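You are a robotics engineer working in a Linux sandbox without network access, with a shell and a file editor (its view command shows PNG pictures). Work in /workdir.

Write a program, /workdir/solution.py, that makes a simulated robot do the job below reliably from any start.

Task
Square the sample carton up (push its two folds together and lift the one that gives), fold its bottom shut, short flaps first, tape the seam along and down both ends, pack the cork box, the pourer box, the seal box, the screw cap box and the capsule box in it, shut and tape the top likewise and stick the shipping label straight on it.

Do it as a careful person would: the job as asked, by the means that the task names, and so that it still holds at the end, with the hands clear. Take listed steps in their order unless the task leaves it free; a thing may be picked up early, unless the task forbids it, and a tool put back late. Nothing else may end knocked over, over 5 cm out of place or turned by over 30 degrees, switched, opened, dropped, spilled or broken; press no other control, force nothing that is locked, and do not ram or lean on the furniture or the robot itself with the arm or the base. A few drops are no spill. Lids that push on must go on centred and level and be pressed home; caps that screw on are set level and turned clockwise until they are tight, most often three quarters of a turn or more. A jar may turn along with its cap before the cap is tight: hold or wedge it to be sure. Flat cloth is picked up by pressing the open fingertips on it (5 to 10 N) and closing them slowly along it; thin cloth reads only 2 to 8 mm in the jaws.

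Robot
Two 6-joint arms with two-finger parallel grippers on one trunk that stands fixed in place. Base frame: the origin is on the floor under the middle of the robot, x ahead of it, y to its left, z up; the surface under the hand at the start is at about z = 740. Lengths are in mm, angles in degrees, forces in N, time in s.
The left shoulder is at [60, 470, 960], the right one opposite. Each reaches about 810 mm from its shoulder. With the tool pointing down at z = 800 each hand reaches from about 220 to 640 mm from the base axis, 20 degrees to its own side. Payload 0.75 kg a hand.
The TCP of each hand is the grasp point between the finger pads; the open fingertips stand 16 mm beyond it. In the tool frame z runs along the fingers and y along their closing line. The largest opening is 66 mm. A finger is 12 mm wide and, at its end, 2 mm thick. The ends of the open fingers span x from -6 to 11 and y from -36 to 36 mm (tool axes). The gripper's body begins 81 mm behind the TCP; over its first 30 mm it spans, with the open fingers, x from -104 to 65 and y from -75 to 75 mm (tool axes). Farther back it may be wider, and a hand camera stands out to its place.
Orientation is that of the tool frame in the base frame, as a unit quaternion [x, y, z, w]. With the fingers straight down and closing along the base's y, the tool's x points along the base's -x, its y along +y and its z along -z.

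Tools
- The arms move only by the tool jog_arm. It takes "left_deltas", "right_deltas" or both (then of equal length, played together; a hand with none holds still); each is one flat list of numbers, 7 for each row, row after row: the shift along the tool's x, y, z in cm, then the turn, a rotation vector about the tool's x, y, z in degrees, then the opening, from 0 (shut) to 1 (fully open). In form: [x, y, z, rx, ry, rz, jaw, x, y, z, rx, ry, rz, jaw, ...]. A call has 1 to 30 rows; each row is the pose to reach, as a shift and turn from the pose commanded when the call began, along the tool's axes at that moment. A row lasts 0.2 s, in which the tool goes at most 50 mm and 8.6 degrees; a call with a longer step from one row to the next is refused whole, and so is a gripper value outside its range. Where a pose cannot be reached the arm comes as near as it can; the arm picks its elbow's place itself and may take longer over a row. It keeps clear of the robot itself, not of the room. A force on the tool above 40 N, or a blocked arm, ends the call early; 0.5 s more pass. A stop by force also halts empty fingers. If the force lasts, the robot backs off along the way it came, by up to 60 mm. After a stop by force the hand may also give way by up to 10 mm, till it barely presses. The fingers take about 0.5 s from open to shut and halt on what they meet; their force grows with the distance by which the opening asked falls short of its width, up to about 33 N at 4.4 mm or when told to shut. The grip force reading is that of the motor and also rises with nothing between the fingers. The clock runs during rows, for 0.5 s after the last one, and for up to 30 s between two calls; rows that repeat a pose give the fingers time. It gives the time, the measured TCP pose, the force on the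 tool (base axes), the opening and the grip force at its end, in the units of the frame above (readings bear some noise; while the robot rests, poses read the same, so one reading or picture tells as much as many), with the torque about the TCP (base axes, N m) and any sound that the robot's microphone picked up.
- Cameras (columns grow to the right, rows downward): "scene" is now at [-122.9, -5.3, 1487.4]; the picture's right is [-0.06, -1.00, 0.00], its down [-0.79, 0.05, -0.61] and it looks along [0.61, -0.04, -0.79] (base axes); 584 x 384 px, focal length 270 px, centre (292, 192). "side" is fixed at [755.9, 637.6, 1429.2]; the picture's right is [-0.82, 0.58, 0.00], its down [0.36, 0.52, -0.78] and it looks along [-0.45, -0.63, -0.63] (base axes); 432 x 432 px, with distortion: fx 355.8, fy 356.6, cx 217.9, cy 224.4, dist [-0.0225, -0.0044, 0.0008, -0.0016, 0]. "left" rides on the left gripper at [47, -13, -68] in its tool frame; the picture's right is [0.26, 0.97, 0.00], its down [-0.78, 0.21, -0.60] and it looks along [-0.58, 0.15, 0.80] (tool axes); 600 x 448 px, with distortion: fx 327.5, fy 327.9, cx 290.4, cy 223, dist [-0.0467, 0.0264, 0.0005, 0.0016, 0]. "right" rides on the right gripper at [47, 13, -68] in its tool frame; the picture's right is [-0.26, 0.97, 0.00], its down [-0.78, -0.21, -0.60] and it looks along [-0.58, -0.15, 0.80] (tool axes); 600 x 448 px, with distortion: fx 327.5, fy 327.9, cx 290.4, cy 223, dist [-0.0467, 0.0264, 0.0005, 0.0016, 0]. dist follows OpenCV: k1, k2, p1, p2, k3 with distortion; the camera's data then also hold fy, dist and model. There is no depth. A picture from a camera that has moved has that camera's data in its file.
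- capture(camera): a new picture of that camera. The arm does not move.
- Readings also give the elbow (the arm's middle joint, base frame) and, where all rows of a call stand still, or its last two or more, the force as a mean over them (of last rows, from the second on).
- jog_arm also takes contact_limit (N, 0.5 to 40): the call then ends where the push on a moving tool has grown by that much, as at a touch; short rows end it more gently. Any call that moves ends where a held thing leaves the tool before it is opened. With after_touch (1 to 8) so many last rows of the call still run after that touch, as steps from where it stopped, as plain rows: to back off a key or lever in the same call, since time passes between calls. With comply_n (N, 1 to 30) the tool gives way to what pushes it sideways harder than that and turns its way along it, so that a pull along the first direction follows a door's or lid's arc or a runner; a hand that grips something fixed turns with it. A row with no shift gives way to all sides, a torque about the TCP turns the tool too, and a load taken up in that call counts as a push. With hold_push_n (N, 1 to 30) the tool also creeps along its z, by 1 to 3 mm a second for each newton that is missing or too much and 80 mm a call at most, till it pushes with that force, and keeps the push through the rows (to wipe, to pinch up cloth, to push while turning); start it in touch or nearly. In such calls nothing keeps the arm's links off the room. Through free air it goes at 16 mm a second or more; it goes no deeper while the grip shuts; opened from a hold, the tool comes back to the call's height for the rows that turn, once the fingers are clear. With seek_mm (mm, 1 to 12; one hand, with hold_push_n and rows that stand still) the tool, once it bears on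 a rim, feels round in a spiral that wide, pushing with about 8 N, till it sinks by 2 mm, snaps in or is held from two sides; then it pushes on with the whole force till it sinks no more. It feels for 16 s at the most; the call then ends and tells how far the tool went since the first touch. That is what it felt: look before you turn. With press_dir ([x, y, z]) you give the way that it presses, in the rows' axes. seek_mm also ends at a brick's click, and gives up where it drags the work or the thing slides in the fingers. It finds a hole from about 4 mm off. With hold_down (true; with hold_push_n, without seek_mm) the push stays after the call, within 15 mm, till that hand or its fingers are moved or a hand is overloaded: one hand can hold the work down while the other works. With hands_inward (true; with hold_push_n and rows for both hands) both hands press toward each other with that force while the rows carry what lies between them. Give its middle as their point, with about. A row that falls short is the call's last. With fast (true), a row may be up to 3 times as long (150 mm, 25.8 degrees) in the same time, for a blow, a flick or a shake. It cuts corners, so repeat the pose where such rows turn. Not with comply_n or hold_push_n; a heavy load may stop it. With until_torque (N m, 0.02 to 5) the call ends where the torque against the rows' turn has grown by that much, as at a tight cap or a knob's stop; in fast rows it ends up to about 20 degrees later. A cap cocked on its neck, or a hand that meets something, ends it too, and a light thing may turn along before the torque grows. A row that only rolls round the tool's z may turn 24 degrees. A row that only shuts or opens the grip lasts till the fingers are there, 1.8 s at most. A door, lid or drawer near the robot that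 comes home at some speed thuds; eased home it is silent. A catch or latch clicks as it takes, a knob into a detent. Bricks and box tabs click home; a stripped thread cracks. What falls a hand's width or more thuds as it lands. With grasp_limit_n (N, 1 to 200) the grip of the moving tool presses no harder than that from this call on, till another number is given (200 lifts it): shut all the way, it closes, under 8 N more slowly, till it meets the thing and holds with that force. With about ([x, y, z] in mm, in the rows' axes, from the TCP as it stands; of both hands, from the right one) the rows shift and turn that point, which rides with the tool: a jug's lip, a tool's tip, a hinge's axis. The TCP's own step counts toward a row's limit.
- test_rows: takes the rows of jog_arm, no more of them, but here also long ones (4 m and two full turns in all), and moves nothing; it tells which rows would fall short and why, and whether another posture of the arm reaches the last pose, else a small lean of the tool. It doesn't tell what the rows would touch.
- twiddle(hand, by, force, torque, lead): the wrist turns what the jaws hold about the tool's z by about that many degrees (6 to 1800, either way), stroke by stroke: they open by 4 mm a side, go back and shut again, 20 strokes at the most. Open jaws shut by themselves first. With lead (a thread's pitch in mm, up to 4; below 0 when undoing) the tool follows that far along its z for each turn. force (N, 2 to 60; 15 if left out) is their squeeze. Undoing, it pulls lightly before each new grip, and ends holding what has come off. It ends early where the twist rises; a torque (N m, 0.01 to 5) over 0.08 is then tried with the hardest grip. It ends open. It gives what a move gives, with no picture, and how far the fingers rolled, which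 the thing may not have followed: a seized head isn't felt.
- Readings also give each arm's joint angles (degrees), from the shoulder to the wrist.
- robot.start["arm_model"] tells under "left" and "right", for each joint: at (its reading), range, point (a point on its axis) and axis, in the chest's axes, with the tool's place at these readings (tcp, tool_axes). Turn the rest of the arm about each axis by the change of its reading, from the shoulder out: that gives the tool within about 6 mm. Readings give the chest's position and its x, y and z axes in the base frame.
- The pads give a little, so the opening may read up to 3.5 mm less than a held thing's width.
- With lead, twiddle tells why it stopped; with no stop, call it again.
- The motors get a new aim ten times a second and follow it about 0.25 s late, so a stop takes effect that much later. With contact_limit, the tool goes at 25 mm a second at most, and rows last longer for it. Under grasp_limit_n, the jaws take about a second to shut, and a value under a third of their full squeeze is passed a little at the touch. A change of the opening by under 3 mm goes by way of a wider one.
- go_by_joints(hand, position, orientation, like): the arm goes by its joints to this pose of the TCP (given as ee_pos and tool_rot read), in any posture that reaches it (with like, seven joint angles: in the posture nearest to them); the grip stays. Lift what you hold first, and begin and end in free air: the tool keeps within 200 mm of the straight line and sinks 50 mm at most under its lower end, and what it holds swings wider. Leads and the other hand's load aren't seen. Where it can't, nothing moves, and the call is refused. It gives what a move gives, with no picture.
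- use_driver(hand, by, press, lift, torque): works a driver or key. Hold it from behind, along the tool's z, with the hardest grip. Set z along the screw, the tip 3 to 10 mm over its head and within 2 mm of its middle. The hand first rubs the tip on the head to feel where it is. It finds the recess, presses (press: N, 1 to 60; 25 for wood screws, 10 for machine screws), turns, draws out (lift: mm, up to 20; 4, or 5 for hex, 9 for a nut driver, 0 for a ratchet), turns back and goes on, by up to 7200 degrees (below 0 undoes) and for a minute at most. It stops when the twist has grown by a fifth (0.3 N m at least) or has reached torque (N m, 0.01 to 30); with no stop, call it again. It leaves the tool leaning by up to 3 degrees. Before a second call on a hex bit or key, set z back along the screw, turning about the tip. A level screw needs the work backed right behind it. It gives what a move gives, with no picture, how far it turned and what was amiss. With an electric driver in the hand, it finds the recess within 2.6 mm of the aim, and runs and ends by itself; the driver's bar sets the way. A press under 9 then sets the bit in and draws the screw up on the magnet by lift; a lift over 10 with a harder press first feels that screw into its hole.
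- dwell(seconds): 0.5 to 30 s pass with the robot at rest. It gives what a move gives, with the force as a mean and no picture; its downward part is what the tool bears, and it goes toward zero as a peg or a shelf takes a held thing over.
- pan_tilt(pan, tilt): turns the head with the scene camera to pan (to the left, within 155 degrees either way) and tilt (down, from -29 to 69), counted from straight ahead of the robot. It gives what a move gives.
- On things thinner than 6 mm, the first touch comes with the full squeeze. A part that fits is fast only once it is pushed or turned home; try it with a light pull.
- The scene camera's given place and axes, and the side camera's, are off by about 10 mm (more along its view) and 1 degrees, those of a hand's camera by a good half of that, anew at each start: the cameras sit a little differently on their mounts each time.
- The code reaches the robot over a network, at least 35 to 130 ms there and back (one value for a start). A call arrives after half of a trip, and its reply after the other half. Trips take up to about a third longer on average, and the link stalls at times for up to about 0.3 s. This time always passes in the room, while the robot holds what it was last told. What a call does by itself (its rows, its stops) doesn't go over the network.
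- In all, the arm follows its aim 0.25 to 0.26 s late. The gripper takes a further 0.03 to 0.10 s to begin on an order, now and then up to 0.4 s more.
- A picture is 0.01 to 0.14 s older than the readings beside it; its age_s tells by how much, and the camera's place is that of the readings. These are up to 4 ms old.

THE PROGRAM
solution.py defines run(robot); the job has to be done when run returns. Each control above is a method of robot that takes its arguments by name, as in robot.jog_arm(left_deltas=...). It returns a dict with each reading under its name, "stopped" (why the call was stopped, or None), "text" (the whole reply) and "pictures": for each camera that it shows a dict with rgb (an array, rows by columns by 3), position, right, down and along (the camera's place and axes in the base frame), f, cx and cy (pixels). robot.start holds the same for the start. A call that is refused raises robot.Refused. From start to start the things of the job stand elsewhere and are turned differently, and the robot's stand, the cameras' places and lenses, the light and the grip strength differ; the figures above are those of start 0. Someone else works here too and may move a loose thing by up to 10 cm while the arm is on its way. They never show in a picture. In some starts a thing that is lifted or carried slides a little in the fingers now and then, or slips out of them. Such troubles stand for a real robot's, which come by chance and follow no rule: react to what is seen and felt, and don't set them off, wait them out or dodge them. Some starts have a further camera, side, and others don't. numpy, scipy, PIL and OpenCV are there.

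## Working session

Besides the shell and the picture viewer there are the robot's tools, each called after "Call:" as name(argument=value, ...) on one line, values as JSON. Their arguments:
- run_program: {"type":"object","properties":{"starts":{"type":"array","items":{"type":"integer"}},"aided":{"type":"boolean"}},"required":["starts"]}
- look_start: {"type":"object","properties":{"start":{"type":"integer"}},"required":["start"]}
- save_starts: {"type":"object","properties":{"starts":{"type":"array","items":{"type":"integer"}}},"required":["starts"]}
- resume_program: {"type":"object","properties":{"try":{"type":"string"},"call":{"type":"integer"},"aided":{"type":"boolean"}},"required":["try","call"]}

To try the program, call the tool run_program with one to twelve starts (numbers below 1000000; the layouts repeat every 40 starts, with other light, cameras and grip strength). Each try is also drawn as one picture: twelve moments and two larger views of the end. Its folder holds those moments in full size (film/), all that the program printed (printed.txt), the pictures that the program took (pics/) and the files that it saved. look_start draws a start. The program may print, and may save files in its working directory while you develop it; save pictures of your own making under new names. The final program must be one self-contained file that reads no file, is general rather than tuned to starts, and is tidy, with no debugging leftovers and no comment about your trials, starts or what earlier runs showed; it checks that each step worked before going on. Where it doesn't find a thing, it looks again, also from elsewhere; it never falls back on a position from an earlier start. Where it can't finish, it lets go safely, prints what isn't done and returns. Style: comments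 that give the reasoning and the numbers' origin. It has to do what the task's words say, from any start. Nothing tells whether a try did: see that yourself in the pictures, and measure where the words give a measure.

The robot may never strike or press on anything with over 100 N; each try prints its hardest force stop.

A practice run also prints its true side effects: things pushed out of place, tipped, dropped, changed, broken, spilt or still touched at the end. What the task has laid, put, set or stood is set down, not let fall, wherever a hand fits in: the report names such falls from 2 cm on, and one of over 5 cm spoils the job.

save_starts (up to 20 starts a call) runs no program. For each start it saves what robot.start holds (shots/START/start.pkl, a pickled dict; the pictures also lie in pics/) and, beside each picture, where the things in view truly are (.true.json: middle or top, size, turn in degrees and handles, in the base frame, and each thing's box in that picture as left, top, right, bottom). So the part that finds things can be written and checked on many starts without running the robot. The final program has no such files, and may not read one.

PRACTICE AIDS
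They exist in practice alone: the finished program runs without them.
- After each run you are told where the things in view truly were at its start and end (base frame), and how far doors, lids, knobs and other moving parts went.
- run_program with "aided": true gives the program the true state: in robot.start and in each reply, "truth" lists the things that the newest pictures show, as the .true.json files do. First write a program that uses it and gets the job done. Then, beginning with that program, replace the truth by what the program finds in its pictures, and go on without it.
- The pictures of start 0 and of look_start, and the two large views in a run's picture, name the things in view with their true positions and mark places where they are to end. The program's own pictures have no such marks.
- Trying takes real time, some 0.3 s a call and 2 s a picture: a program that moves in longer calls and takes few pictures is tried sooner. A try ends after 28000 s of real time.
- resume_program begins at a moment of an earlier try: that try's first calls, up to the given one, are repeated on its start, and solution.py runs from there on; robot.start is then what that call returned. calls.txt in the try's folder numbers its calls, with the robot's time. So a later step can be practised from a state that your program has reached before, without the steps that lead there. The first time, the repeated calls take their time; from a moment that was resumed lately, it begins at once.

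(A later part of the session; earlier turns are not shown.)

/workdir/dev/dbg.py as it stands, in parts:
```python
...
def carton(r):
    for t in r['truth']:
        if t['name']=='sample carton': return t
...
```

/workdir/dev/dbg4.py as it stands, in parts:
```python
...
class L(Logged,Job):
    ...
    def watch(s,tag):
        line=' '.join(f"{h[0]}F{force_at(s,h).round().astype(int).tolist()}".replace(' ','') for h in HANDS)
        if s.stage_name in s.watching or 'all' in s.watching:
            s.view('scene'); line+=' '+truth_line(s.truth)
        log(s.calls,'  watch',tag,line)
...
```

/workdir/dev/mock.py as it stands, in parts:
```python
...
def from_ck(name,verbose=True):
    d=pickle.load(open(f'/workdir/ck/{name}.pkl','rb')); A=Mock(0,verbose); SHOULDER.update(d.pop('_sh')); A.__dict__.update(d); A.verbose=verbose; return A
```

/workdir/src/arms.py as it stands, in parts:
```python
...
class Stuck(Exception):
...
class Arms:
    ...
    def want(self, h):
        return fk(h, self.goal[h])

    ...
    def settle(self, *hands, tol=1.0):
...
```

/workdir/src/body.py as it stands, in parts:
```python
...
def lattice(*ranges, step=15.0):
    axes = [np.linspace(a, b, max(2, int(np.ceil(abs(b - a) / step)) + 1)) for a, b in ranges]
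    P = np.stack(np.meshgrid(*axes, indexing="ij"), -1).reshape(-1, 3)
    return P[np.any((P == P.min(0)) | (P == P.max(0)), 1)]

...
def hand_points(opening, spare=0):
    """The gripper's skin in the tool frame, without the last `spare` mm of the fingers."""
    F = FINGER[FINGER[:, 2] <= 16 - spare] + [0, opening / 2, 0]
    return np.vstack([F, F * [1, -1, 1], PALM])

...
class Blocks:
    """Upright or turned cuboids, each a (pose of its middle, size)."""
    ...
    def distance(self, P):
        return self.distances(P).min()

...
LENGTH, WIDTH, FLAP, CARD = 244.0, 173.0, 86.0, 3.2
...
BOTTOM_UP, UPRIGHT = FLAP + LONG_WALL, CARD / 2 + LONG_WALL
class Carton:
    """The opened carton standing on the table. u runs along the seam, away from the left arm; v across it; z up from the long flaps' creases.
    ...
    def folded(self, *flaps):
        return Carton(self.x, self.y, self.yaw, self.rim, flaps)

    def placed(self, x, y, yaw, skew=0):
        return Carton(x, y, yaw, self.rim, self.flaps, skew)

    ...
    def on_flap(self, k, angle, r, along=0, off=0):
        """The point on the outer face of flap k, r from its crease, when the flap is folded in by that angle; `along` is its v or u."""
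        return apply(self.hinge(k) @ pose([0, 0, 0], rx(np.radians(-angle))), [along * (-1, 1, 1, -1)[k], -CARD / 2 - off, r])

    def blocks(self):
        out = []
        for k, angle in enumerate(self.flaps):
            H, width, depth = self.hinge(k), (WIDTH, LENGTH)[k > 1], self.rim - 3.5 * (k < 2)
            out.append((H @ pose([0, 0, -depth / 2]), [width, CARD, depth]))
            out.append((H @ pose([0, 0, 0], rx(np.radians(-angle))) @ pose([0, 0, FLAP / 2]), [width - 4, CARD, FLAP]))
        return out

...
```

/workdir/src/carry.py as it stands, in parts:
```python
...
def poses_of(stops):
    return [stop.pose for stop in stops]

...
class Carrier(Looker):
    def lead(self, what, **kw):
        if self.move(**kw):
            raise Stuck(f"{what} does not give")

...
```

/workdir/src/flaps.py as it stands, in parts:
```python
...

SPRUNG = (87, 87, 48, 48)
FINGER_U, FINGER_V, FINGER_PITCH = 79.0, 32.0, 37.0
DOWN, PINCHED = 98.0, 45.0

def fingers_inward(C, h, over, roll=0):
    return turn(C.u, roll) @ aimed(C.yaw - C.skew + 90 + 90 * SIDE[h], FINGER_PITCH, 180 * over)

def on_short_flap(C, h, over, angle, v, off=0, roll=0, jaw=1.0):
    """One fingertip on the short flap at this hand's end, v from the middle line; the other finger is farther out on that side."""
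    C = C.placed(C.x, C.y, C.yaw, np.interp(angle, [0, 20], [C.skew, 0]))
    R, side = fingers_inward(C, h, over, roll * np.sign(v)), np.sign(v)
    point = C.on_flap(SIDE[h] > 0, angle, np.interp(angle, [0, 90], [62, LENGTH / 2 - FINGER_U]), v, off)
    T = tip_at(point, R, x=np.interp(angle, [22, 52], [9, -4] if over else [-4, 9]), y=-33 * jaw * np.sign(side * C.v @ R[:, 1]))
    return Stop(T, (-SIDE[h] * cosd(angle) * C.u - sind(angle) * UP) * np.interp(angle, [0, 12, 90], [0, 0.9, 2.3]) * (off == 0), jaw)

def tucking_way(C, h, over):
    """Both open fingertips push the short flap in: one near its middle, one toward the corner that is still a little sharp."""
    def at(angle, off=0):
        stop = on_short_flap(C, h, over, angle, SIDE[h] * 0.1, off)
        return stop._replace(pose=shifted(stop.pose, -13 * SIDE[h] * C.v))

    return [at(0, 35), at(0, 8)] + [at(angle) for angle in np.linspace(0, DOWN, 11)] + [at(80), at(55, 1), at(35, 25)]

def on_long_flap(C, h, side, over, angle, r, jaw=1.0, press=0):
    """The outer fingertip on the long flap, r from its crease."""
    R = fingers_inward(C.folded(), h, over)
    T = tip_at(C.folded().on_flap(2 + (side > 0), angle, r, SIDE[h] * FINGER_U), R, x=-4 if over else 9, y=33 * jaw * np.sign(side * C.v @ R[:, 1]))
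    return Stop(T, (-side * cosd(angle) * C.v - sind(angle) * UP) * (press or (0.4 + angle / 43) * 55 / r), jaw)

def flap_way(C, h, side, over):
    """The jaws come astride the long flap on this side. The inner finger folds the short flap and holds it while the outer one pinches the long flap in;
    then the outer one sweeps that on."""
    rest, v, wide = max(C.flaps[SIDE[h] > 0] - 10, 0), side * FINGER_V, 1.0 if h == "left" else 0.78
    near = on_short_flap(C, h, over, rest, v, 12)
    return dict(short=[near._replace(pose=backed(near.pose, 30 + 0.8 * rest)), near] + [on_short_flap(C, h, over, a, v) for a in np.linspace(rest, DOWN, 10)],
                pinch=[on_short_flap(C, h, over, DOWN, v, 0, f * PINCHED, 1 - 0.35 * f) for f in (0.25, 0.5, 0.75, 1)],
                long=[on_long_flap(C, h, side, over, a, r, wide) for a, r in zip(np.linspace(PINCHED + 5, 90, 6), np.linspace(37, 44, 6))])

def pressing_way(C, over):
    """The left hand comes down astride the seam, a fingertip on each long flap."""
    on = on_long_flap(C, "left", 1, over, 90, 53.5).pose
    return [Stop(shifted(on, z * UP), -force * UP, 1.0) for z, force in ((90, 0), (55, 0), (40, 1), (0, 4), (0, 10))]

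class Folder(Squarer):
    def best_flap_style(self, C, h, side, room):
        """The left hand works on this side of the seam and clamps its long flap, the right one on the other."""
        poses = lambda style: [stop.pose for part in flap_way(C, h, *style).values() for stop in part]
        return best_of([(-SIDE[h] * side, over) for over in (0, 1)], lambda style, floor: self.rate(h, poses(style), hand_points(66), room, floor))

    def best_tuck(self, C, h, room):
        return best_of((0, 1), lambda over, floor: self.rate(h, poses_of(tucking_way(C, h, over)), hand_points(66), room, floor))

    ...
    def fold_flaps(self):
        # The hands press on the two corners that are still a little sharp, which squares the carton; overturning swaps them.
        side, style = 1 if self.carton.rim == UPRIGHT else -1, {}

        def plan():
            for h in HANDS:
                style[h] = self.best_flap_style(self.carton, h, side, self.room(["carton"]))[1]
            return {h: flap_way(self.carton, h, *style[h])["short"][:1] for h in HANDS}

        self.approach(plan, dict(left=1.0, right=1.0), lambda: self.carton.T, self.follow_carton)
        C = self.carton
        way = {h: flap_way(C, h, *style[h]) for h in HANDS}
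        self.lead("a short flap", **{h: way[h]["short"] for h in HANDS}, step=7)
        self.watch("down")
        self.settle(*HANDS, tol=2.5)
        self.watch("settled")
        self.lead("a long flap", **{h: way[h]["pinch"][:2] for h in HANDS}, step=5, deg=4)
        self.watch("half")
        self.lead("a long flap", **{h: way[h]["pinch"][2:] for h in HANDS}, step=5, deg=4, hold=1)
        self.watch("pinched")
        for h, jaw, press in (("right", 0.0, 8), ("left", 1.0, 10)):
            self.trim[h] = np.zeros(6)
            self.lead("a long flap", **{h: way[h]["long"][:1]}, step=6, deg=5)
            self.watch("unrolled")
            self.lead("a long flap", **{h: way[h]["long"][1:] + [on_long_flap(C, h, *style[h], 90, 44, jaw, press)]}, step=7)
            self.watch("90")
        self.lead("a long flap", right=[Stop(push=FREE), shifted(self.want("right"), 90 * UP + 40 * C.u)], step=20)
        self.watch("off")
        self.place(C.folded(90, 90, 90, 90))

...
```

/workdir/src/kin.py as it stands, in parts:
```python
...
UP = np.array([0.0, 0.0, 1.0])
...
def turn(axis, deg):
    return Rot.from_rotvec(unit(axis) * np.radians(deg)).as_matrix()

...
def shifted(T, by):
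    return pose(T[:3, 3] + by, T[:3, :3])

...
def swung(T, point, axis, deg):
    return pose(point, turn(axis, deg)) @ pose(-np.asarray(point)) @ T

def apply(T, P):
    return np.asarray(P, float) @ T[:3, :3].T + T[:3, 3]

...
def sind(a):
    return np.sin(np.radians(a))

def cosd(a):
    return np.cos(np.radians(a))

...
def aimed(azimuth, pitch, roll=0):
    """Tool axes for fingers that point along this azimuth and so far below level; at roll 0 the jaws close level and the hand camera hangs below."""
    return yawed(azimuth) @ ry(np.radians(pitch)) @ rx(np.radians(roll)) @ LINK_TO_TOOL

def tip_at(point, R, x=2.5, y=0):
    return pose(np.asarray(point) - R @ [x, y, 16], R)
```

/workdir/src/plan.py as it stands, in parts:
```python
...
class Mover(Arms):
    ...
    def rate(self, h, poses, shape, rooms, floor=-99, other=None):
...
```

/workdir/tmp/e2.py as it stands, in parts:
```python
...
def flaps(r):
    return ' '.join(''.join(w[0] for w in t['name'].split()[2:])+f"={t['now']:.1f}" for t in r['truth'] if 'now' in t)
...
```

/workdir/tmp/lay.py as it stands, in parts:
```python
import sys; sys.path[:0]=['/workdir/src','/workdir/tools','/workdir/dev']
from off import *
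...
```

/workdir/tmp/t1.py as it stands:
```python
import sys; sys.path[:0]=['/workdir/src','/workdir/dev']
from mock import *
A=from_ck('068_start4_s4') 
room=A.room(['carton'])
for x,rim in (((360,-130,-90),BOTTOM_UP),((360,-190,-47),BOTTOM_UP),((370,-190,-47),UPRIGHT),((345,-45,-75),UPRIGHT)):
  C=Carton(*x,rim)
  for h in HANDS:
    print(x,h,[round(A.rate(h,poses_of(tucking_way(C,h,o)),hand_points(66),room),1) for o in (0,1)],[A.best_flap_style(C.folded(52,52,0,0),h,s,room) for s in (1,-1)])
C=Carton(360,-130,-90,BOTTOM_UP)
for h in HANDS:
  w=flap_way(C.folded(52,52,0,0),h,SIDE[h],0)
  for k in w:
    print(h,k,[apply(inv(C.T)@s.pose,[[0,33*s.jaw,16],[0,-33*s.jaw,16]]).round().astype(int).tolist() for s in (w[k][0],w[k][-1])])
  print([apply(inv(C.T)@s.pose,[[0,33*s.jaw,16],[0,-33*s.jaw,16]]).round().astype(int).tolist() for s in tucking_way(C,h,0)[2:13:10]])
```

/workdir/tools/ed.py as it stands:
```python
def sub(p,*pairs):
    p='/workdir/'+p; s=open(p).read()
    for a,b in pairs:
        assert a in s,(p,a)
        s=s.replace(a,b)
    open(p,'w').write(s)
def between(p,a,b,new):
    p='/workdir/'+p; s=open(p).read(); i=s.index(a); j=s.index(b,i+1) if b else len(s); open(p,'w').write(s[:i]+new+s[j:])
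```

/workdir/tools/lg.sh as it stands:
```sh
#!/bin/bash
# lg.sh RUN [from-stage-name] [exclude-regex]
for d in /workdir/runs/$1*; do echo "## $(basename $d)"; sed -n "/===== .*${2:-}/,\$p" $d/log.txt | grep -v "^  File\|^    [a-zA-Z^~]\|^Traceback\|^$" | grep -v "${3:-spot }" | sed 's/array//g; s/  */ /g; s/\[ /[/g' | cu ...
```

```bash
cd /workdir && W=200 tools/lg.sh 070 close_bottom
```

```text
## 070_start10
166 ===== 5 close_bottom t 272.3 cpu 0
173 v2 carton [358.9 -128.7 -89.6 4.4 1.2 4.9 3.1 0.8] 80.4
173 true c[361, -128, 876] yaw -89.8 tilt 0.1 th 84.7 [0, 0, 0, 0]
175 watch tuck lF[1,-6,-3] rF[0,5,-2] c[364, -132, 876] yaw -89.2 tilt 0.1 th 87.8 [14, 16, 0, 0]
177 watch tuck lF[1,-5,-3] rF[-2,4,-1] c[366, -132, 876] yaw -88.9 tilt 0.0 th 88.4 [52, 58, 0, 0]
179 watch tuck lF[1,-3,-4] rF[-1,-1,0] c[363, -132, 876] yaw -89.0 tilt 0.0 th 88.5 [96, 99, 0, 0]
181 watch tuck lF[1,-2,-1] rF[0,0,1] c[363, -131, 876] yaw -87.8 tilt 0.1 th 87.1 [48, 52, 0, 0]
184 v9 carton [357.3 -134.4 -88.3 2. 50.5 52.7 2.1 -4.3] 75.5
184 true c[363, -131, 876] yaw -87.8 tilt 0.1 th 87.1 [48, 52, 0, 0]
192 v12 carton [363.3 -131.1 -87.9 3.1 52. 45.8 -2.2 -1.3] 72.8
192 true c[363, -131, 876] yaw -87.8 tilt 0.1 th 87.1 [48, 52, 0, 0]
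194 watch down lF[0,2,0] rF[-1,-2,-1] c[365, -135, 876] yaw -87.6 tilt 0.1 th 87.8 [107, 95, -1, -1]
198 watch settled lF[-1,3,0] rF[-1,-2,-1] c[365, -135, 876] yaw -87.6 tilt 0.1 th 87.8 [107, 96, -1, -1]
200 watch half lF[1,-3,-5] rF[-1,1,-2] c[366, -137, 876] yaw -98.6 tilt 0.0 th 92.1 [88, 95, 3, 3]
202 watch pinched lF[2,-1,-5] rF[-1,5,-7] c[371, -136, 876] yaw -107.4 tilt 0.1 th 92.0 [88, 88, 13, 19]
204 watch unrolled lF[1,-2,-5] rF[-2,4,-1] c[369, -137, 876] yaw -112.6 tilt 0.1 th 92.1 [88, 88, 12, 9]
206 watch 90 lF[2,-2,-5] rF[-4,7,-7] c[363, -137, 877] yaw -108.6 tilt 0.6 th 87.7 [89, 86, 16, -2]
208 watch unrolled lF[5,-1,-2] rF[-5,5,-6] c[354, -141, 877] yaw -104.0 tilt 0.7 th 88.0 [87, 87, 9, -2]
210 watch 90 lF[6,5,-5] rF[-6,5,-5] c[356, -145, 876] yaw -103.6 tilt 0.4 th 89.2 [113, 87, 4, -1]
212 watch off lF[7,11,-4] rF[-4,-9,7] c[384, -183, 911] yaw -100.7 tilt 36.7 th 87.7 [110, 87, 11, -36]
216 v24 carton [398.2 -235.6 -89.8 0.3 87. 87. 50.2 43.1] 8.6
216 true c[365, -200, 922] yaw -91.5 tilt 32.0 th 93.1 [66, 60, -1, -29]
219 v26 carton [390.4 -236.1 -96. -2.8 82.6 87. 59.6 46. ] 8.4
219 true c[365, -201, 923] yaw -91.4 tilt 32.2 th 93.1 [66, 60, -1, -29]
222 v28 carton [351.2 -216.6 -124.9 0.2 87. 87. 48. 42.3] 6.0
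222 true c[420, -266, 1106] yaw -111.4 tilt 17.3 th 93.1 [66, 60, -1, -30]
 ~~~~~~~~~~~~~~~^^
arms.Stuck: the carton is not standing as it should
```

```bash
cd /workdir && cat runs/054_start8/printed.txt | head -30; cat runs/053_start8/printed.txt | head -30; cat runs/026_start8/printed.txt | head -20 | cut -c1-200; cd runs/070_start10/pics; ls | grep png | tr '\n' ' '
```

```text
573 start lF[1,-1,-1] rF[0,0,0] c(374,-162) yaw -46 tilt 90 [-1, 0, 1, 0]
  plan fold the flaps (1, 1) 10.7
  plan fold the flaps (-1, 0) 24.7
579 down lF[1,-1,-1] rF[0,1,-3] c(374,-162) yaw -46 tilt 90 [82, 98, 1, -1]
      left [-68, 54, 15] [-69, 120, 14] want [-71, 53, 8] [-71, 119, 8]
      right [79, -118, -10] [78, -52, -9] want [79, -120, -9] [79, -54, -9]
583 settled lF[0,0,-3] rF[0,0,-2] c(374,-162) yaw -46 tilt 90 [93, 99, 1, -1]
      left [-72, 54, 6] [-72, 120, 6] want [-71, 53, 8] [-71, 119, 8]
      right [78, -119, -9] [78, -53, -9] want [79, -120, -9] [79, -54, -9]
585 clamp lF[0,1,-3] rF[0,0,-2] c(374,-163) yaw -46 tilt 90 [92, 99, 1, -1]
      left [-74, 86, 4] [-74, 89, 4] want [-72, 86, 8] [-72, 89, 8]
      right [78, -118, -9] [78, -52, -9] want [79, -119, -9] [79, -53, -9]
587 turned lF[-3,3,0] rF[0,0,-2] c(372,-163) yaw -47 tilt 91 [100, 99, 1, 37]
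      left [-73, 79, 9] [-74, 81, 11] want [-72, 80, 5] [-72, 82, 7]
      right [81, -115, -8] [80, -50, -8] want [82, -116, -9] [81, -50, -9]
589 40 lF[-3,3,0] rF[2,-2,1] c(377,-163) yaw -45 tilt 90 [87, 86, 37, 40]
      left [-75, 79, 8] [-75, 82, 11] want [-73, 79, 5] [-73, 81, 7]
      right [81, -59, 46] [84, 7, 45] want [75, -56, 44] [76, 10, 44]
591 90 lF[-1,2,0] rF[2,0,-8] c(385,-161) yaw -42 tilt 90 [90, 90, 90, 40]
      left [-73, 78, 10] [-73, 80, 12] want [-73, 76, 5] [-73, 78, 7]
      right [74, -41, 1] [74, -41, 1] want [69, -45, 2] [69, -45, 2]
593 open lF[0,1,2] rF[2,0,-8] c(385,-161) yaw -42 tilt 90 [98, 90, 90, 20]
      left [-73, 52, 2] [-69, 113, 26] want [-75, 50, -4] [-71, 110, 20]
      right [74, -41, 1] [74, -41, 1] want [69, -45, 2] [69, -45, 2]
595 40 lF[0,0,1] rF[2,0,-8] c(385,-161) yaw -42 tilt 90 [90, 90, 90, 34]
      left [-76, -11, 59] [-71, 55, 60] want [-80, -18, 53] [-75, 48, 53]
      right [75, -41, 1] [75, -41, 1] want [69, -45, 2] [69, -45, 2]
597 90 lF[2,-2,-12] rF[2,0,-8] c(385,-161) yaw -42 tilt 90 [90, 90, 90, 90]
      left [-79, -33, 10] [-74, 33, 10] want [-81, -38, 12] [-77, 28, 12]
      right [74, -42, 1] [74, -42, 1] want [69, -45, 2] [69, -45, 2]
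573 start lF[1,-1,-1] rF[0,0,0] c(374,-162) yaw -46 tilt 90 [-1, 0, 1, 0]
  plan fold the flaps (1, 0) 21.4
  plan fold the flaps (-1, 0) 18.1
580 down lF[-6,8,0] rF[1,1,-4] c(374,-165) yaw -48 tilt 90 [100, 99, 1, -1]
      left [-80, 95, -11] [-77, 29, -10] want [-76, 95, -11] [-74, 29, -11]
      right [72, -112, -13] [70, -46, -11] want [73, -115, -11] [70, -49, -11]
582 clamp lF[-5,7,0] rF[1,0,-4] c(377,-161) yaw -46 tilt 90 [100, 98, 1, -1]
      left [-76, 93, -12] [-75, 27, -10] want [-72, 93, -11] [-72, 27, -11]
      right [70, -88, -12] [70, -85, -12] want [69, -91, -11] [69, -88, -11]
584 rolled lF[-5,7,0] rF[1,0,-4] c(377,-161) yaw -46 tilt 90 [91, 98, 1, 18]
      left [-75, 86, 32] [-72, 30, -1] want [-72, 80, 28] [-72, 28, -11]
      right [70, -88, -12] [70, -85, -12] want [69, -91, -11] [69, -88, -11]
586 drawn lF[-4,8,1] rF[1,0,-4] c(377,-161) yaw -46 tilt 90 [90, 98, 1, 26]
      left [-74, 77, 26] [-72, 36, 0] want [-72, 66, 17] [-72, 27, -11]
      right [70, -88, -12] [70, -85, -12] want [69, -91, -11] [69, -88, -11]
588 50 lF[4,1,-3] rF[1,0,-4] c(374,-161) yaw -45 tilt 90 [85, 98, 1, 24]
      left [-66, 74, 30] [-65, 13, 4] want [-69, 46, 37] [-70, -14, 10]
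      right [71, -88, -12] [71, -85, -12] want [70, -90, -11] [70, -87, -11]
590 90 lF[4,8,2] rF[1,0,-4] c(375,-162) yaw -44 tilt 90 [85, 98, 1, 26]
      left [-55, 79, 21] [-54, 13, 17] want [-70, 33, 2] [-72, -33, 2]
      right [68, -89, -12] [68, -86, -12] want [66, -91, -11] [67, -88, -11]
593 swap lF[-1,18,-1] rF[1,-8,2] c(383,-161) yaw -38 tilt 90 [78, 99, 0, 4]
      left [-56, 89, 12] [-56, 85, 12] want [-71, 36, 2] [-72, 33, 2]
      right [58, -146, -12] [66, -85, -12] want [47, -132, -11] [56, -71, -11]
call 594 stopped in row 20 (left hand): the arm was blocked; the commanded pose is now the measured one []
Traceback (most recent call last):
131 r off lF[-4 4 3] rF[-4 -3 1] c[ 381 -126  876] yaw -99 th 89.6 bb=49 fb=40 lb=88 rb=88 l:front 0 @[ 9 -1 16]; l:front bottom -2 @[-4 -3 16]; l:left 1 @[ 22  24 -35]; l:left bottom -1 @[ 20  20 -25
134 out lF[-1 2 0] rF[-3 -3 1] c[ 390 -104  876] yaw -111 th 90.7 bb=46 fb=20 lb=88 rb=86 l:front bottom -0 @[-6 -9 10]
137 30 lF[-2 1 1] rF[ 0 -1 1] c[ 383 -113  876] yaw -109 th 90.6 bb=54 fb=26 lb=88 rb=87 
139 45 lF[-2 0 1] rF[ 0 -2 1] c[ 389 -115  876] yaw -110 th 90.6 bb=64 bt=4 fb=34 lb=89 rb=88 
141 60 lF[-5 2 2] rF[ 1 -3 1] c[ 391 -116  876] yaw -110 th 90.7 bb=74 bt=5 fb=45 lb=89 rb=89 
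143 80 lF[-5 3 3] rF[ 1 -3 2] c[ 391 -116  876] yaw -110 th 90.7 bb=84 bt=5 fb=69 lb=90 rb=89 
145 100 lF[0 0 3] rF[-1 -2 6] c[ 390 -116  875] yaw -110 th 90.7 bb=90 bt=4 fb=90 lb=90 rb=90 
147 108 lF[ 1 -1 4] rF[-4 -4 10] c[ 390 -116  875] yaw -110 th 90.7 bb=90 bt=4 fb=90 lb=90 rb=90 
149 off lF[ 1 -2 0] rF[-2 -2 1] c[ 389 -122  876] yaw -110 th 90.0 bb=50 bt=2 fb=48 lb=87 rb=87 
Traceback (most recent call last):
  File "solution.py", line 18, in run
    A.move(left=[both(S,45,66,off=30),both(S,47,66,off=3)]); state(A,'above')
    ~~~~~~^^^^^^^^^^^^^^^^^^^^^^^^^^^^^^^^^^^^^^^^^^^^^^^^^
  File "/workdir/dev/arms.py", line 126, in move
    return self.play(self.line(ways, step, deg) if ways else {}, jaws, hold, **opts)
                     ~~~~~~~~~^^^^^^^^^^^^^^^^^
196_right.png 197_left.png 198_right.png 204_scene.png 205_left.png 206_right.png 208_scene.png 210_scene.png 212_scene.png 214_scene.png 215_scene.png 216_left.png 217_right.png 223_scene.png 224_left.png 225_right.png 227_scene.png 231_scene.png 233_scene.png 235_scene.png 237_scene.png 239_scene.png 241_scene.png 243_scene.png 245_scene.png 247_scene.png 248_left.png 249_right.png 251_left.png 252_scene.png 254_right.png 255_scene.png 
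```

```bash
cd /workdir && cat > tmp/p1.py <<'E'
import sys; sys.path.insert(0,'/workdir/tools')
from ed import *
between('src/flaps.py','SPRUNG =','def pressing_way','''SPRUNG = (87, 87, 48, 48)
FINGER_U, FINGER_V, FINGER_PITCH = 93.0, 32.0, 50.0
DOWN, PINCHED = 100.0, 42.0

def fingers_inward(C, h, over, pitch=FINGER_PITCH, roll=0):
    return turn(C.u, roll) @ aimed(C.yaw - C.skew + 90 + 90 * SIDE[h], pitch, 180 * over)

def on_short_flap(C, h, over, angle, r, v, off=0, pitch=FINGER_PITCH, roll=0, jaw=1.0, more=0):
    """One fingertip on the short flap at this hand's end, r from its crease and v from the middle line; the other finger is farther out on that side."""
    R, side = fingers_inward(C, h, over, pitch, roll * np.sign(v)), np.sign(v)
    T = tip_at(C.on_flap(SIDE[h] > 0, angle, r, v, off), R, x=np.interp(angle - pitch, [-15, 15], [9, -4] if over else [-4, 9]), y=-33 * jaw * np.sign(side * C.v @ R[:, 1]))
    torque = np.interp(angle, [0, 12, 90], [0, 50, 105]) * (off == 0)
    return Stop(T, (-SIDE[h] * cosd(angle) * C.u - sind(angle) * UP) * torque / r - more * UP, jaw)

def tucking_way(C, h, over):
    """Both open fingertips push the short flap in: one near its middle, one toward the corner that is still a little sharp."""
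    def at(angle, off=0):
        D = C.placed(C.x, C.y, C.yaw, np.interp(angle, [0, 20], [C.skew, 0]))
        stop = on_short_flap(D, h, over, angle, np.interp(angle, [0, 90], [56, 43]), SIDE[h] * 0.1, off, 37)
        return stop._replace(pose=shifted(stop.pose, -13 * SIDE[h] * C.v))

    return [at(0, 35), at(0, 8)] + [at(angle) for angle in np.linspace(0, DOWN, 11)] + [at(80), at(55, 1), at(35, 25)]

def on_long_flap(C, h, side, over, angle, r, jaw=1.0, press=0):
    """The outer fingertip on the long flap, r from its crease."""
    R = fingers_inward(C, h, over)
    T = tip_at(C.on_flap(2 + (side > 0), angle, r, SIDE[h] * FINGER_U), R, x=-4 if over else 9, y=33 * jaw * np.sign(side * C.v @ R[:, 1]))
    return Stop(T, (-side * cosd(angle) * C.v - sind(angle) * UP) * (press or (0.4 + angle / 43) * 55 / r), jaw)

def flap_way(C, h, side, over):
    """The jaws come astride the long flap on this side. The inner finger folds the short flap and holds it while the outer one pinches the long flap in;
    then the outer one sweeps that on."""
    C, rest, wide = C.folded(), max(C.flaps[SIDE[h] > 0] - 10, 0), 1.0 if h == "left" else 0.78
    at = lambda angle, **kw: on_short_flap(C, h, over, angle, np.interp(angle, [0, 80], [48, LENGTH / 2 - FINGER_U]), side * FINGER_V, **kw)
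    near = at(rest, off=12)
    return dict(short=[near._replace(pose=shifted(near.pose, (28 + rest / 3) * SIDE[h] * C.u + 15 * UP)), near] + [at(a) for a in np.linspace(rest, DOWN, 10)],
                pinch=[at(DOWN, roll=f * PINCHED, jaw=1 - 0.32 * f, more=2.5 * f) for f in (0.25, 0.5, 0.75, 1)],
                long=[on_long_flap(C, h, side, over, a, r, wide) for a, r in zip(np.linspace(PINCHED + 7, 90, 6), np.linspace(37, 44, 6))])

''')
sub('src/flaps.py',('''        self.settle(*HANDS, tol=2.5)
        self.watch("settled")
''',''),('on_long_flap(C, "left", 1, over, 90, 53.5)','on_long_flap(C.folded(), "left", 1, over, 90, 53.5)'),
('''        C = self.carton
        way = {h: flap_way(C, h, *style[h]) for h in HANDS}''','''        C, way = self.carton.folded(), {h: flap_way(self.carton, h, *style[h]) for h in HANDS}'''),
('''        for h, jaw, press in (("right", 0.0, 8), ("left", 1.0, 10)):
''','''        if self.lagging(*HANDS) > 14:
            raise Stuck("the flaps jam")
        for h, jaw, press in (("right", 0.0, 8), ("left", 1.0, 10)):
'''),
('''    def best_tuck(''','''    def lagging(self, *hands):
        return max(gap(self.tcp(h), self.want(h))[0] for h in hands)

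    def best_tuck('''))
sub('dev/dbg4.py',('''astype(int).tolist()}".replace(' ','') for h in HANDS)''','''astype(int).tolist()}{(apply(s.tcp(h),s.point[h])-apply(s.want(h),s.point[h])).round().astype(int).tolist()}".replace(' ','') for h in HANDS)'''))
E
python tmp/p1.py; export OMP_NUM_THREADS=1 OPENBLAS_NUM_THREADS=1; python tmp/t1.py
```

```text
(360, -130, -90) left [30.7, 30.6] [(5.882353038787332, (1, 0)), (30.223266388576263, (-1, 0))]
(360, -130, -90) right [50.9, 51.0] [(38.20733116695865, (-1, 0)), (16.807684055448036, (1, 1))]
(360, -190, -47) left [27.9, 27.4] [(13.908004485856054, (1, 0)), (7.334280299479512, (-1, 0))]
(360, -190, -47) right [11.8, 11.3] [(4.8323563540868095, (-1, 1)), (-2.0032025459640104, (1, 0))]
(370, -190, -47) left [21.8, 4.9] [(17.31350230381789, (1, 0)), (-59.277362757499745, (-1, 1))]
(370, -190, -47) right [15.8, 14.8] [(12.853629237044158, (-1, 0)), (4.1781805189580155, (1, 1))]
(345, -45, -75) left [16.8, 17.4] [(-52.37674038020288, (1, 0)), (6.651250663713567, (-1, 0))]
(345, -45, -75) right [39.0, 38.5] [(33.0994641718908, (-1, 0)), (24.70539602039509, (1, 1))]
left short [[[-149, -32, 48], [-149, -98, 48]], [[-86, -32, -1], [-86, -98, -1]]]
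left pinch [[[-86, -31, -1], [-86, -91, 10]], [[-86, -28, -3], [-86, -61, 27]]]
left long [[[-86, 6, 31], [-86, -60, 31]], [[-86, 24, 7], [-86, -42, 7]]]
[[[-126, 13, 49], [-126, -53, 49]], [[-74, 13, -2], [-74, -53, -2]]]
right short [[[149, 32, 48], [149, 98, 48]], [[86, 32, -1], [86, 98, -1]]]
right pinch [[[86, 31, -1], [86, 91, 10]], [[86, 28, -3], [86, 61, 27]]]
right long [[[86, 8, 31], [86, 60, 31]], [[86, -9, 7], [86, 42, 7]]]
[[[126, -13, 49], [126, 53, 49]], [[74, -13, -2], [74, 53, -2]]]
```

```bash
cd /workdir && sed -i 's/FINGER_U, FINGER_V, FINGER_PITCH = 93.0, 32.0, 50.0/FINGER_U, FINGER_V, FINGER_PITCH = 96.0, 32.0, 49.0/' src/flaps.py
```

```text
(no output)
```

Call:
resume_program(try="068_start10", call=166, aided=true)

```text
start 10: the program ran to its end; ended at 346 s after 53 calls; force stops 0; side effects: sample carton back bottom is still touched; sample carton right bottom is still touched; picture: runs/071_start10/film.png
truly, at the start (base frame, mm): sample carton middle [414.0, -164.0, 742.0], turned -87.0 degrees; cork box middle [443.0, 165.0, 759.0], turned -163.0 degrees; sample carton inside top [369.0, -167.0, 828.0], turned -87.0 degrees; pourer box middle [429.0, 56.0, 760.0], turned -40.0 degrees; seal box middle [549.0, 268.0, 757.0], turned 93.0 degrees; screw cap box middle [306.0, 205.0, 758.0], turned 39.0 degrees; capsule box middle [380.0, 312.0, 760.0], turned 1.0 degrees; shipping label middle [603.0, 74.0, 815.0], turned -54.0 degrees; label feeder middle [624.0, 89.0, 777.0], turned -54.0 degrees; sample carton left bottom flap middle [322.0, -134.0, 749.0], turned to 0.0 degrees (shut 90.0, open 0.0); sample carton front bottom flap middle [320.0, -170.0, 742.0], turned to 0.0 degrees (shut 90.0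, open 0.0); sample carton left wall middle [412.0, -129.0, 749.0], turned to 2.0 degrees (shut 90.0, open 0.0); sample carton left top flap middle [502.0, -124.0, 749.0], turned to 0.0 degrees (shut 90.0, open 0.0); sample carton back bottom flap middle [330.0, -339.0, 752.0], turned to 0.0 degrees (shut 90.0, open 0.0); sample carton front top flap middle [508.0, -159.0, 742.0], turned to 0.0 degrees (shut 90.0, open 0.0); sample carton back wall middle [423.0, -334.0, 752.0], turned to 178.0 degrees (shut 90.0, open 0.0)
truly, at the end (base frame, mm): sample carton middle [207.0, -187.0, 1131.0], turned -73.0 degrees; cork box middle [443.0, 165.0, 759.0], turned -163.0 degrees; sample carton inside top [270.0, -173.0, 1203.0], turned -73.0 degrees; pourer box middle [457.0, 380.0, 760.0], turned 120.0 degrees; seal box middle [549.0, 268.0, 757.0], turned 93.0 degrees; screw cap box middle [306.0, 205.0, 758.0], turned 39.0 degrees; capsule box middle [380.0, 312.0, 760.0], turned 1.0 degrees; shipping label middle [603.0, 74.0, 815.0], turned -54.0 degrees; sample carton right bottom flap middle [291.0, -252.0, 1208.0], turned to 77.2 degrees (shut 90.0, open 0.0); sample carton back bottom flap middle [337.0, -162.0, 1282.0], turned to -5.9 degrees (shut 90.0, open 0.0); sample carton right wall middle [321.0, -283.0, 1152.0], turned to 88.9 degrees (shut 90.0, open 0.0); sample carton back wall middle [364.0, -147.0, 1193.0], turned to 91.1 degrees (shut 90.0, open 0.0); sample carton left top flap middle [279.0, -35.0, 1088.0], turned to 0.0 degrees (shut 90.0, open 0.0); sample carton right top flap middle [350.0, -267.0, 1069.0], turned to -0.0 degrees (shut 90.0, open 0.0); sample carton back top flap middle [394.0, -130.0, 1106.0], turned to 0.9 degrees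 (shut 90.0, open 0.0); sample carton front bottom flap middle [185.0, -201.0, 1220.0], turned to 12.6 degrees (shut 90.0, open 0.0)
truly, parts that move: sample carton left bottom flap turns from 90 (shut) to 0 (open) degrees: 0 at the start, 0 to 136.7 on the way, 83.4 at the end; sample carton front bottom flap turns from 90 (shut) to 0 (open) degrees: 0 at the start, -0.8 to 28.6 on the way, 12.6 at the end; sample carton left wall turns from 90 (shut) to 0 (open) degrees: 2 at the start, 2 to 92.1 on the way, 87.8 at the end; sample carton left top flap turns from 90 (shut) to 0 (open) degrees: 0 at the start, 0 to 0 on the way, 0 at the end; sample carton back bottom flap turns from 90 (shut) to 0 (open) degrees: 0 at the start, -12.2 to 26.2 on the way, -5.9 at the end; sample carton front top flap turns from 90 (shut) to 0 (open) degrees: 0 at the start, -1.5 to 1.8 on the way, -1.5 at the end; sample carton back wall turns from 90 (shut) to 0 (open) degrees: 178 at the start, 87.9 to 178 on the way, 91.1 at the end; sample carton right wall turns from 90 (shut) to 0 (open) degrees: 84.7 at the start, 84.7 to 92.1 on the way, 88.9 at the end
FAILED close_bottom Stuck('the carton is not standing as it should')
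```

```bash
cd /workdir && W=200 tools/lg.sh 071 close_bottom
```

```text
## 071_start10
166 ===== 5 close_bottom t 272.3 cpu 1
174 v2 carton [359.1 -128.3 -89.7 4.7 1.3 4.7 2.5 0.5] 82.3
174 true c[361, -128, 876] yaw -89.8 tilt 0.1 th 84.7 [0, 0, 0, 0]
176 watch tuck lF[-1,-2,-2][5,0,7] rF[-1,4,-1][5,-5,1] c[365, -134, 876] yaw -89.2 tilt 0.1 th 88.3 [13, 19, 0, 0]
178 watch tuck lF[-1,-1,-2][6,2,4] rF[-1,6,-2][6,-9,-2] c[367, -132, 876] yaw -89.0 tilt 0.1 th 89.9 [53, 57, 0, 0]
180 watch tuck lF[-1,4,-2][1,-2,2] rF[-1,-2,-1][1,0,-1] c[364, -131, 876] yaw -88.8 tilt 0.0 th 89.9 [97, 100, 0, 0]
182 watch tuck lF[-2,4,0][2,-2,3] rF[0,-1,1][0,0,-1] c[364, -129, 876] yaw -87.7 tilt 0.1 th 87.1 [50, 51, 0, 0]
185 v9 carton [363. -129.4 -88.6 1.3 52. 51.4 -0.7 -0.7] 79.7
185 true c[364, -129, 876] yaw -87.7 tilt 0.1 th 87.1 [50, 51, 0, 0]
191 v12 carton [363.2 -128.8 -87.3 4.2 50.3 52.8 -0.3 -0.6] 78.9
191 true c[364, -129, 876] yaw -87.8 tilt 0.1 th 87.1 [50, 51, 0, 0]
193 watch down lF[0,-1,-4][0,2,-2] rF[0,-2,-1][-2,0,-5] c[364, -129, 876] yaw -87.8 tilt 0.0 th 87.7 [102, 104, -1, -1]
195 watch half lF[2,1,-3][-11,0,-10] rF[-1,0,-2][-1,-4,-8] c[359, -129, 876] yaw -91.9 tilt 0.0 th 89.9 [117, 110, 8, 7]
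197 watch pinched lF[3,1,-6][-12,-3,-3] rF[0,2,-7][4,-5,1] c[360, -129, 876] yaw -95.9 tilt 0.0 th 92.1 [104, 97, 29, 26]
199 watch unrolled lF[2,1,-6][-10,-3,-2] rF[-2,3,1][2,-8,-8] c[358, -130, 877] yaw -98.5 tilt 0.4 th 92.1 [103, 88, 28, 12]
201 watch 90 lF[2,1,-6][-9,-2,-2] rF[0,6,-7][5,-13,-6] c[351, -129, 876] yaw -103.0 tilt 0.1 th 91.5 [102, 89, 28, 2]
203 watch unrolled lF[4,-1,-1][-10,-1,-6] rF[-2,6,-6][8,-14,-6] c[354, -128, 878] yaw -103.1 tilt 1.2 th 90.4 [79, 90, 15, 4]
205 watch 90 lF[8,-2,-13][-26,-9,4] rF[-5,5,-5][12,-15,-6] c[359, -131, 876] yaw -103.7 tilt 0.0 th 92.0 [79, 90, 18, 1]
207 watch off lF[9,7,-5][-47,-17,-17] rF[-5,-8,11][-1,5,-19] c[358, -163, 917] yaw -101.4 tilt 16.4 th 87.0 [137, 82, 20, -12]
211 v23 carton [335.5 -168.5 -103.2 1.8 87.8 87. 48.3 45. ] 7.5
211 true c[352, -160, 969] yaw -105.4 tilt 11.1 th 87.8 [88, 86, 13, 1]
214 v25 carton [377.3 -220.8 -61.8 -0.3 87.1 87. 44.7 55.3] 9.4
214 true c[334, -190, 936] yaw -89.0 tilt 15.6 th 88.9 [83, 77, 13, -6]
217 v27 carton [306.9 -181.4 -109.3 0.2 87. 87. 47.9 46.2] 14.0
217 true c[285, -167, 1162] yaw -72.9 tilt 21.8 th 88.9 [0, 77, 13, -6]
 ~~~~~~~~~~~~~~~^^
arms.Stuck: the carton is not standing as it should
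```

```bash
cd /workdir && cat > tmp/p1.py <<'E'
import sys; sys.path.insert(0,'/workdir/tools')
from ed import *
between('src/flaps.py','SPRUNG =','class Folder','''SPRUNG = (87, 87, 48, 48)
FINGER_U, FINGER_PITCH = 96.0, 49.0
TURNED, SLACK = 52.0, 21.0

def fingers_inward(C, h, over, pitch=FINGER_PITCH, roll=0):
    return turn(C.u, roll) @ aimed(C.yaw - C.skew + 90 + 90 * SIDE[h], pitch, 180 * over)

def on_short_flap(C, h, over, angle, r, v, off=0, pitch=FINGER_PITCH):
    """The open fingertips on the short flap at this hand's end, r from its crease; the middle between them is at v."""
    x = np.interp(angle - pitch, [-15, 15], [9, -4] if over else [-4, 9])
    torque = np.interp(angle, [0, 12, 90], [0, 50, 105]) * (off == 0)
    return Stop(tip_at(C.on_flap(SIDE[h] > 0, angle, r, v, off), fingers_inward(C, h, over, pitch), x), (-SIDE[h] * cosd(angle) * C.u - sind(angle) * UP) * torque / r, 1.0)

def tucking_way(C, h, over):
    """Both open fingertips push the short flap in: one near its middle, one toward the corner that is still a little sharp."""
    def at(angle, off=0):
        D = C.placed(C.x, C.y, C.yaw, np.interp(angle, [0, 20], [C.skew, 0]))
        return on_short_flap(D, h, over, angle, np.interp(angle, [0, 90], [56, 43]), 20 * SIDE[h], off, 37)

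    return [at(0, 35), at(0, 8)] + [at(angle) for angle in np.linspace(0, 100, 11)] + [at(80), at(55, 1), at(35, 25)]

def on_long_flap(C, h, side, over, angle, r=53.5, off=0, u=FINGER_U):
    """The left hand's outer fingertip on the long flap on this side, or the right hand's shut ones, which lean outward to clear it."""
    R, jaw = (fingers_inward(C, h, over), 1.0) if h == "left" else (fingers_inward(C, h, over, 58, -14 * side), 0.0)
    T = tip_at(C.on_flap(2 + (side > 0), angle, r, SIDE[h] * u, off), R, x=-4 if over else 9, y=(35 * jaw - 2) * np.sign(side * C.v @ R[:, 1]))
    return Stop(T, (-side * cosd(angle) * C.v - sind(angle) * UP) * (0.5 + angle / 30) * (off == 0), jaw)

def flap_way(C, h, side, over):
    """The jaws come astride the long flap on this side and the inner finger folds the short flap down. They clamp the long flap and turn it in,
    bring it back to where it is slack, and then push it shut."""
    C, rest = C.folded(), max(C.flaps[SIDE[h] > 0] - 10, 0)
    short = lambda angle, off=0: on_short_flap(C, h, over, angle, np.interp(angle, [0, 80], [48, LENGTH / 2 - FINGER_U]), side * WIDTH / 2, off)
    turned = lambda angle: swung(short(91).pose, C.at(0, side * WIDTH / 2, 0), C.u, side * angle)
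    long = lambda *at, **kw: on_long_flap(C, h, side, over, *at, **kw)
    if h == "left":
        out, u = [long(SLACK, 28, 24), long(SLACK, off=12)], FINGER_U
    else:
        out, u = [Stop(shifted(turned(SLACK), 48 * C.u + 6 * UP)), long(SLACK, off=22, u=145), long(SLACK, off=16, u=50)], 50
    return dict(short=[Stop(shifted(short(rest, 12).pose, (28 + rest / 3) * SIDE[h] * C.u + 15 * UP)), short(rest, 12)] + [short(a) for a in np.linspace(rest, 91, 10)],
                turn=[Stop(turned(a)) for a in np.linspace(0, TURNED, 4)[1:]],
                out=[Stop(turned(SLACK), FREE), Stop(turned(SLACK), jaw=1.0 if h == "left" else 0.4)] + out,
                long=[long(a, u=u) for a in np.linspace(SLACK, 90, 8)])

def pressing_way(C, over):
    """The left hand comes down astride the seam, a fingertip on each long flap."""
    on = on_long_flap(C.folded(), "left", 1, over, 90).pose
    return [Stop(shifted(on, z * UP), -force * UP, 1.0) for z, force in ((90, 0), (55, 0), (40, 1), (0, 6), (0, 10))]

''')
between('src/flaps.py','''        self.lead("a long flap", **{h: way[h]["pinch"][:2]''','''        self.lead("a long flap", right=[Stop(push=FREE)''','''        self.settle(*HANDS, tol=2)
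        self.watch("settled")
        self.lead("a long flap", **{h: Stop(jaw=0.0) for h in HANDS}, hold=2)
        self.watch("clamped")
        self.lead("a long flap", **{h: way[h]["turn"] for h in HANDS}, deg=5)
        self.watch("turned")
        for h in ("right", "left"):
            self.lead("a long flap", **{h: way[h]["out"][:2]}, deg=5, hold=1)
            self.watch("opened")
            self.trim[h] = np.zeros(6)
            self.lead("a long flap", **{h: way[h]["out"][2:] + way[h]["long"][:4]}, step=12)
            self.watch("50")
            if self.lagging(h) > 18:
                raise Stuck("the flaps jam")
            self.lead("a long flap", **{h: way[h]["long"][4:] + [Stop(push=-10 * UP)]}, step=7)
            self.watch("90")
''')
E
python tmp/p1.py; cat > tmp/t1.py <<'E'
import sys; sys.path[:0]=['/workdir/src','/workdir/dev']
from mock import *
import body
A=from_ck('068_start4_s4') 
room=A.room(['carton'])
for x,rim in (((360,-130,-90),BOTTOM_UP),((360,-190,-47),BOTTOM_UP),((370,-190,-47),UPRIGHT),((360,-190,-47),UPRIGHT)):
  C=Carton(*x,rim)
  for h in HANDS:
    print(x,h,[round(A.rate(h,poses_of(tucking_way(C,h,o)),hand_points(66),room),1) for o in (0,1)],[np.round(A.best_flap_style(C.folded(52,52,0,0),h,s,room)[0],1) for s in (1,-1)])
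C=Carton(360,-130,-90,BOTTOM_UP)
dense=np.vstack([lattice((-22, 22), (-76, 76), (-92, -68), step=2), lattice((45, 65), (-22, 22), (-92, -64), step=2),lattice((-112, -65), (-25, 25), (-135, -92), step=2)])
for o in (0,1):
 for h in HANDS:
  w=flap_way(C.folded(52,52,0,0),h,SIDE[h],o)
  print(o,h,[round(Blocks(C.folded(90,90,*((46,a) if h=='right' else (a,90))).blocks()).distance(apply(s.pose,dense))) for a,s in zip(np.linspace(21,90,8),w['long'])],
   [round(Blocks(C.folded(90,90,a,a).blocks()).distance(apply(s.pose,dense))) for a,s in zip((0,17,34,48),w['short'][-1:]+w['turn'])])
E
export OMP_NUM_THREADS=1 OPENBLAS_NUM_THREADS=1; python tmp/t1.py
```

```text
(360, -130, -90) left [30.7, 30.6] [-55.3, 30.9]
(360, -130, -90) right [50.9, 51.0] [26.7, 23.5]
(360, -190, -47) left [27.9, 27.4] [25.8, -59.6]
(360, -190, -47) right [11.9, 11.4] [3.3, -53.7]
(370, -190, -47) left [21.8, 5.0] [17.2, -59.5]
(370, -190, -47) right [15.8, 14.9] [11.1, -54.1]
(360, -190, -47) left [22.5, 1.8] [17.7, -59.1]
(360, -190, -47) right [21.9, 21.5] [12.7, -53.1]
0 left [45, 47, 50, 53, 56, 60, 64, 67] [8, 8, 8, 4]
0 right [20, 24, 28, 32, 37, 39, 30, 21] [8, 8, 8, 4]
1 left [45, 47, 50, 53, 56, 60, 64, 68] [4, 4, 4, 0]
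1 right [35, 39, 43, 48, 46, 37, 28, 18] [4, 4, 4, 0]
```

Call:
resume_program(try="068_start10", call=166, aided=true)

```text
start 10: the program ran to its end; ended at 575 s after 180 calls; force stops 0; side effects: none; picture: runs/072_start10/film.png
truly, at the start (base frame, mm): sample carton middle [414.0, -164.0, 742.0], turned -87.0 degrees; cork box middle [443.0, 165.0, 759.0], turned -163.0 degrees; sample carton inside top [369.0, -167.0, 828.0], turned -87.0 degrees; pourer box middle [429.0, 56.0, 760.0], turned -40.0 degrees; seal box middle [549.0, 268.0, 757.0], turned 93.0 degrees; screw cap box middle [306.0, 205.0, 758.0], turned 39.0 degrees; capsule box middle [380.0, 312.0, 760.0], turned 1.0 degrees; shipping label middle [603.0, 74.0, 815.0], turned -54.0 degrees; label feeder middle [624.0, 89.0, 777.0], turned -54.0 degrees; sample carton left bottom flap middle [322.0, -134.0, 749.0], turned to 0.0 degrees (shut 90.0, open 0.0); sample carton front bottom flap middle [320.0, -170.0, 742.0], turned to 0.0 degrees (shut 90.0, open 0.0); sample carton left wall middle [412.0, -129.0, 749.0], turned to 2.0 degrees (shut 90.0, open 0.0); sample carton left top flap middle [502.0, -124.0, 749.0], turned to 0.0 degrees (shut 90.0, open 0.0); sample carton back bottom flap middle [330.0, -339.0, 752.0], turned to 0.0 degrees (shut 90.0, open 0.0); sample carton front top flap middle [508.0, -159.0, 742.0], turned to 0.0 degrees (shut 90.0, open 0.0); sample carton back wall middle [423.0, -334.0, 752.0], turned to 178.0 degrees (shut 90.0, open 0.0)
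truly, at the end (base frame, mm): sample carton middle [375.0, -47.0, 877.0], turned -78.0 degrees; cork box middle [443.0, 165.0, 759.0], turned -163.0 degrees; sample carton inside top [326.0, -57.0, 793.0], turned -78.0 degrees; pourer box middle [457.0, 380.0, 760.0], turned 120.0 degrees; seal box middle [549.0, 268.0, 757.0], turned 93.0 degrees; screw cap box middle [306.0, 205.0, 758.0], turned 39.0 degrees; capsule box middle [380.0, 312.0, 760.0], turned 1.0 degrees; shipping label middle [603.0, 74.0, 815.0], turned -54.0 degrees; sample carton front top flap middle [326.0, -57.0, 956.0], turned to 0.3 degrees (shut 90.0, open 0.0); sample carton right top flap middle [281.0, -191.0, 907.0], turned to -0.0 degrees (shut 90.0, open 0.0); sample carton right wall middle [327.0, -182.0, 831.0], turned to 89.7 degrees (shut 90.0, open 0.0); sample carton right bottom flap middle [343.0, -134.0, 790.0], turned to 88.0 degrees (shut 90.0, open 0.0); sample carton front bottom flap middle [386.0, -45.0, 793.0], turned to 52.2 degrees (shut 90.0, open 0.0); sample carton left top flap middle [232.0, 47.0, 907.0], turned to 0.0 degrees (shut 90.0, open 0.0); sample carton left wall middle [278.0, 57.0, 831.0], turned to 89.7 degrees (shut 90.0, open 0.0); sample carton back top flap middle [182.0, -88.0, 864.0], turned to 0.1 degrees (shut 90.0, open 0.0)
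truly, parts that move: sample carton left bottom flap turns from 90 (shut) to 0 (open) degrees: 0 at the start, 0 to 115.3 on the way, 87.7 at the end; sample carton front bottom flap turns from 90 (shut) to 0 (open) degrees: 0 at the start, -0.4 to 90.3 on the way, 52.2 at the end; sample carton left wall turns from 90 (shut) to 0 (open) degrees: 2 at the start, 2 to 90.6 on the way, 89.7 at the end; sample carton left top flap turns from 90 (shut) to 0 (open) degrees: 0 at the start, 0 to 0 on the way, 0 at the end; sample carton back bottom flap turns from 90 (shut) to 0 (open) degrees: 0 at the start, -0.2 to 90.3 on the way, 58.1 at the end; sample carton front top flap turns from 90 (shut) to 0 (open) degrees: 0 at the start, -0.2 to 1.6 on the way, 0.3 at the end; sample carton back wall turns from 90 (shut) to 0 (open) degrees: 178 at the start, 89.4 to 178 on the way, 90.3 at the end; sample carton right wall turns from 90 (shut) to 0 (open) degrees: 84.7 at the start, 84.7 to 90.6 on the way, 89.7 at the end
FAILED turn_over Stuck('the carton is not standing as it should')
```

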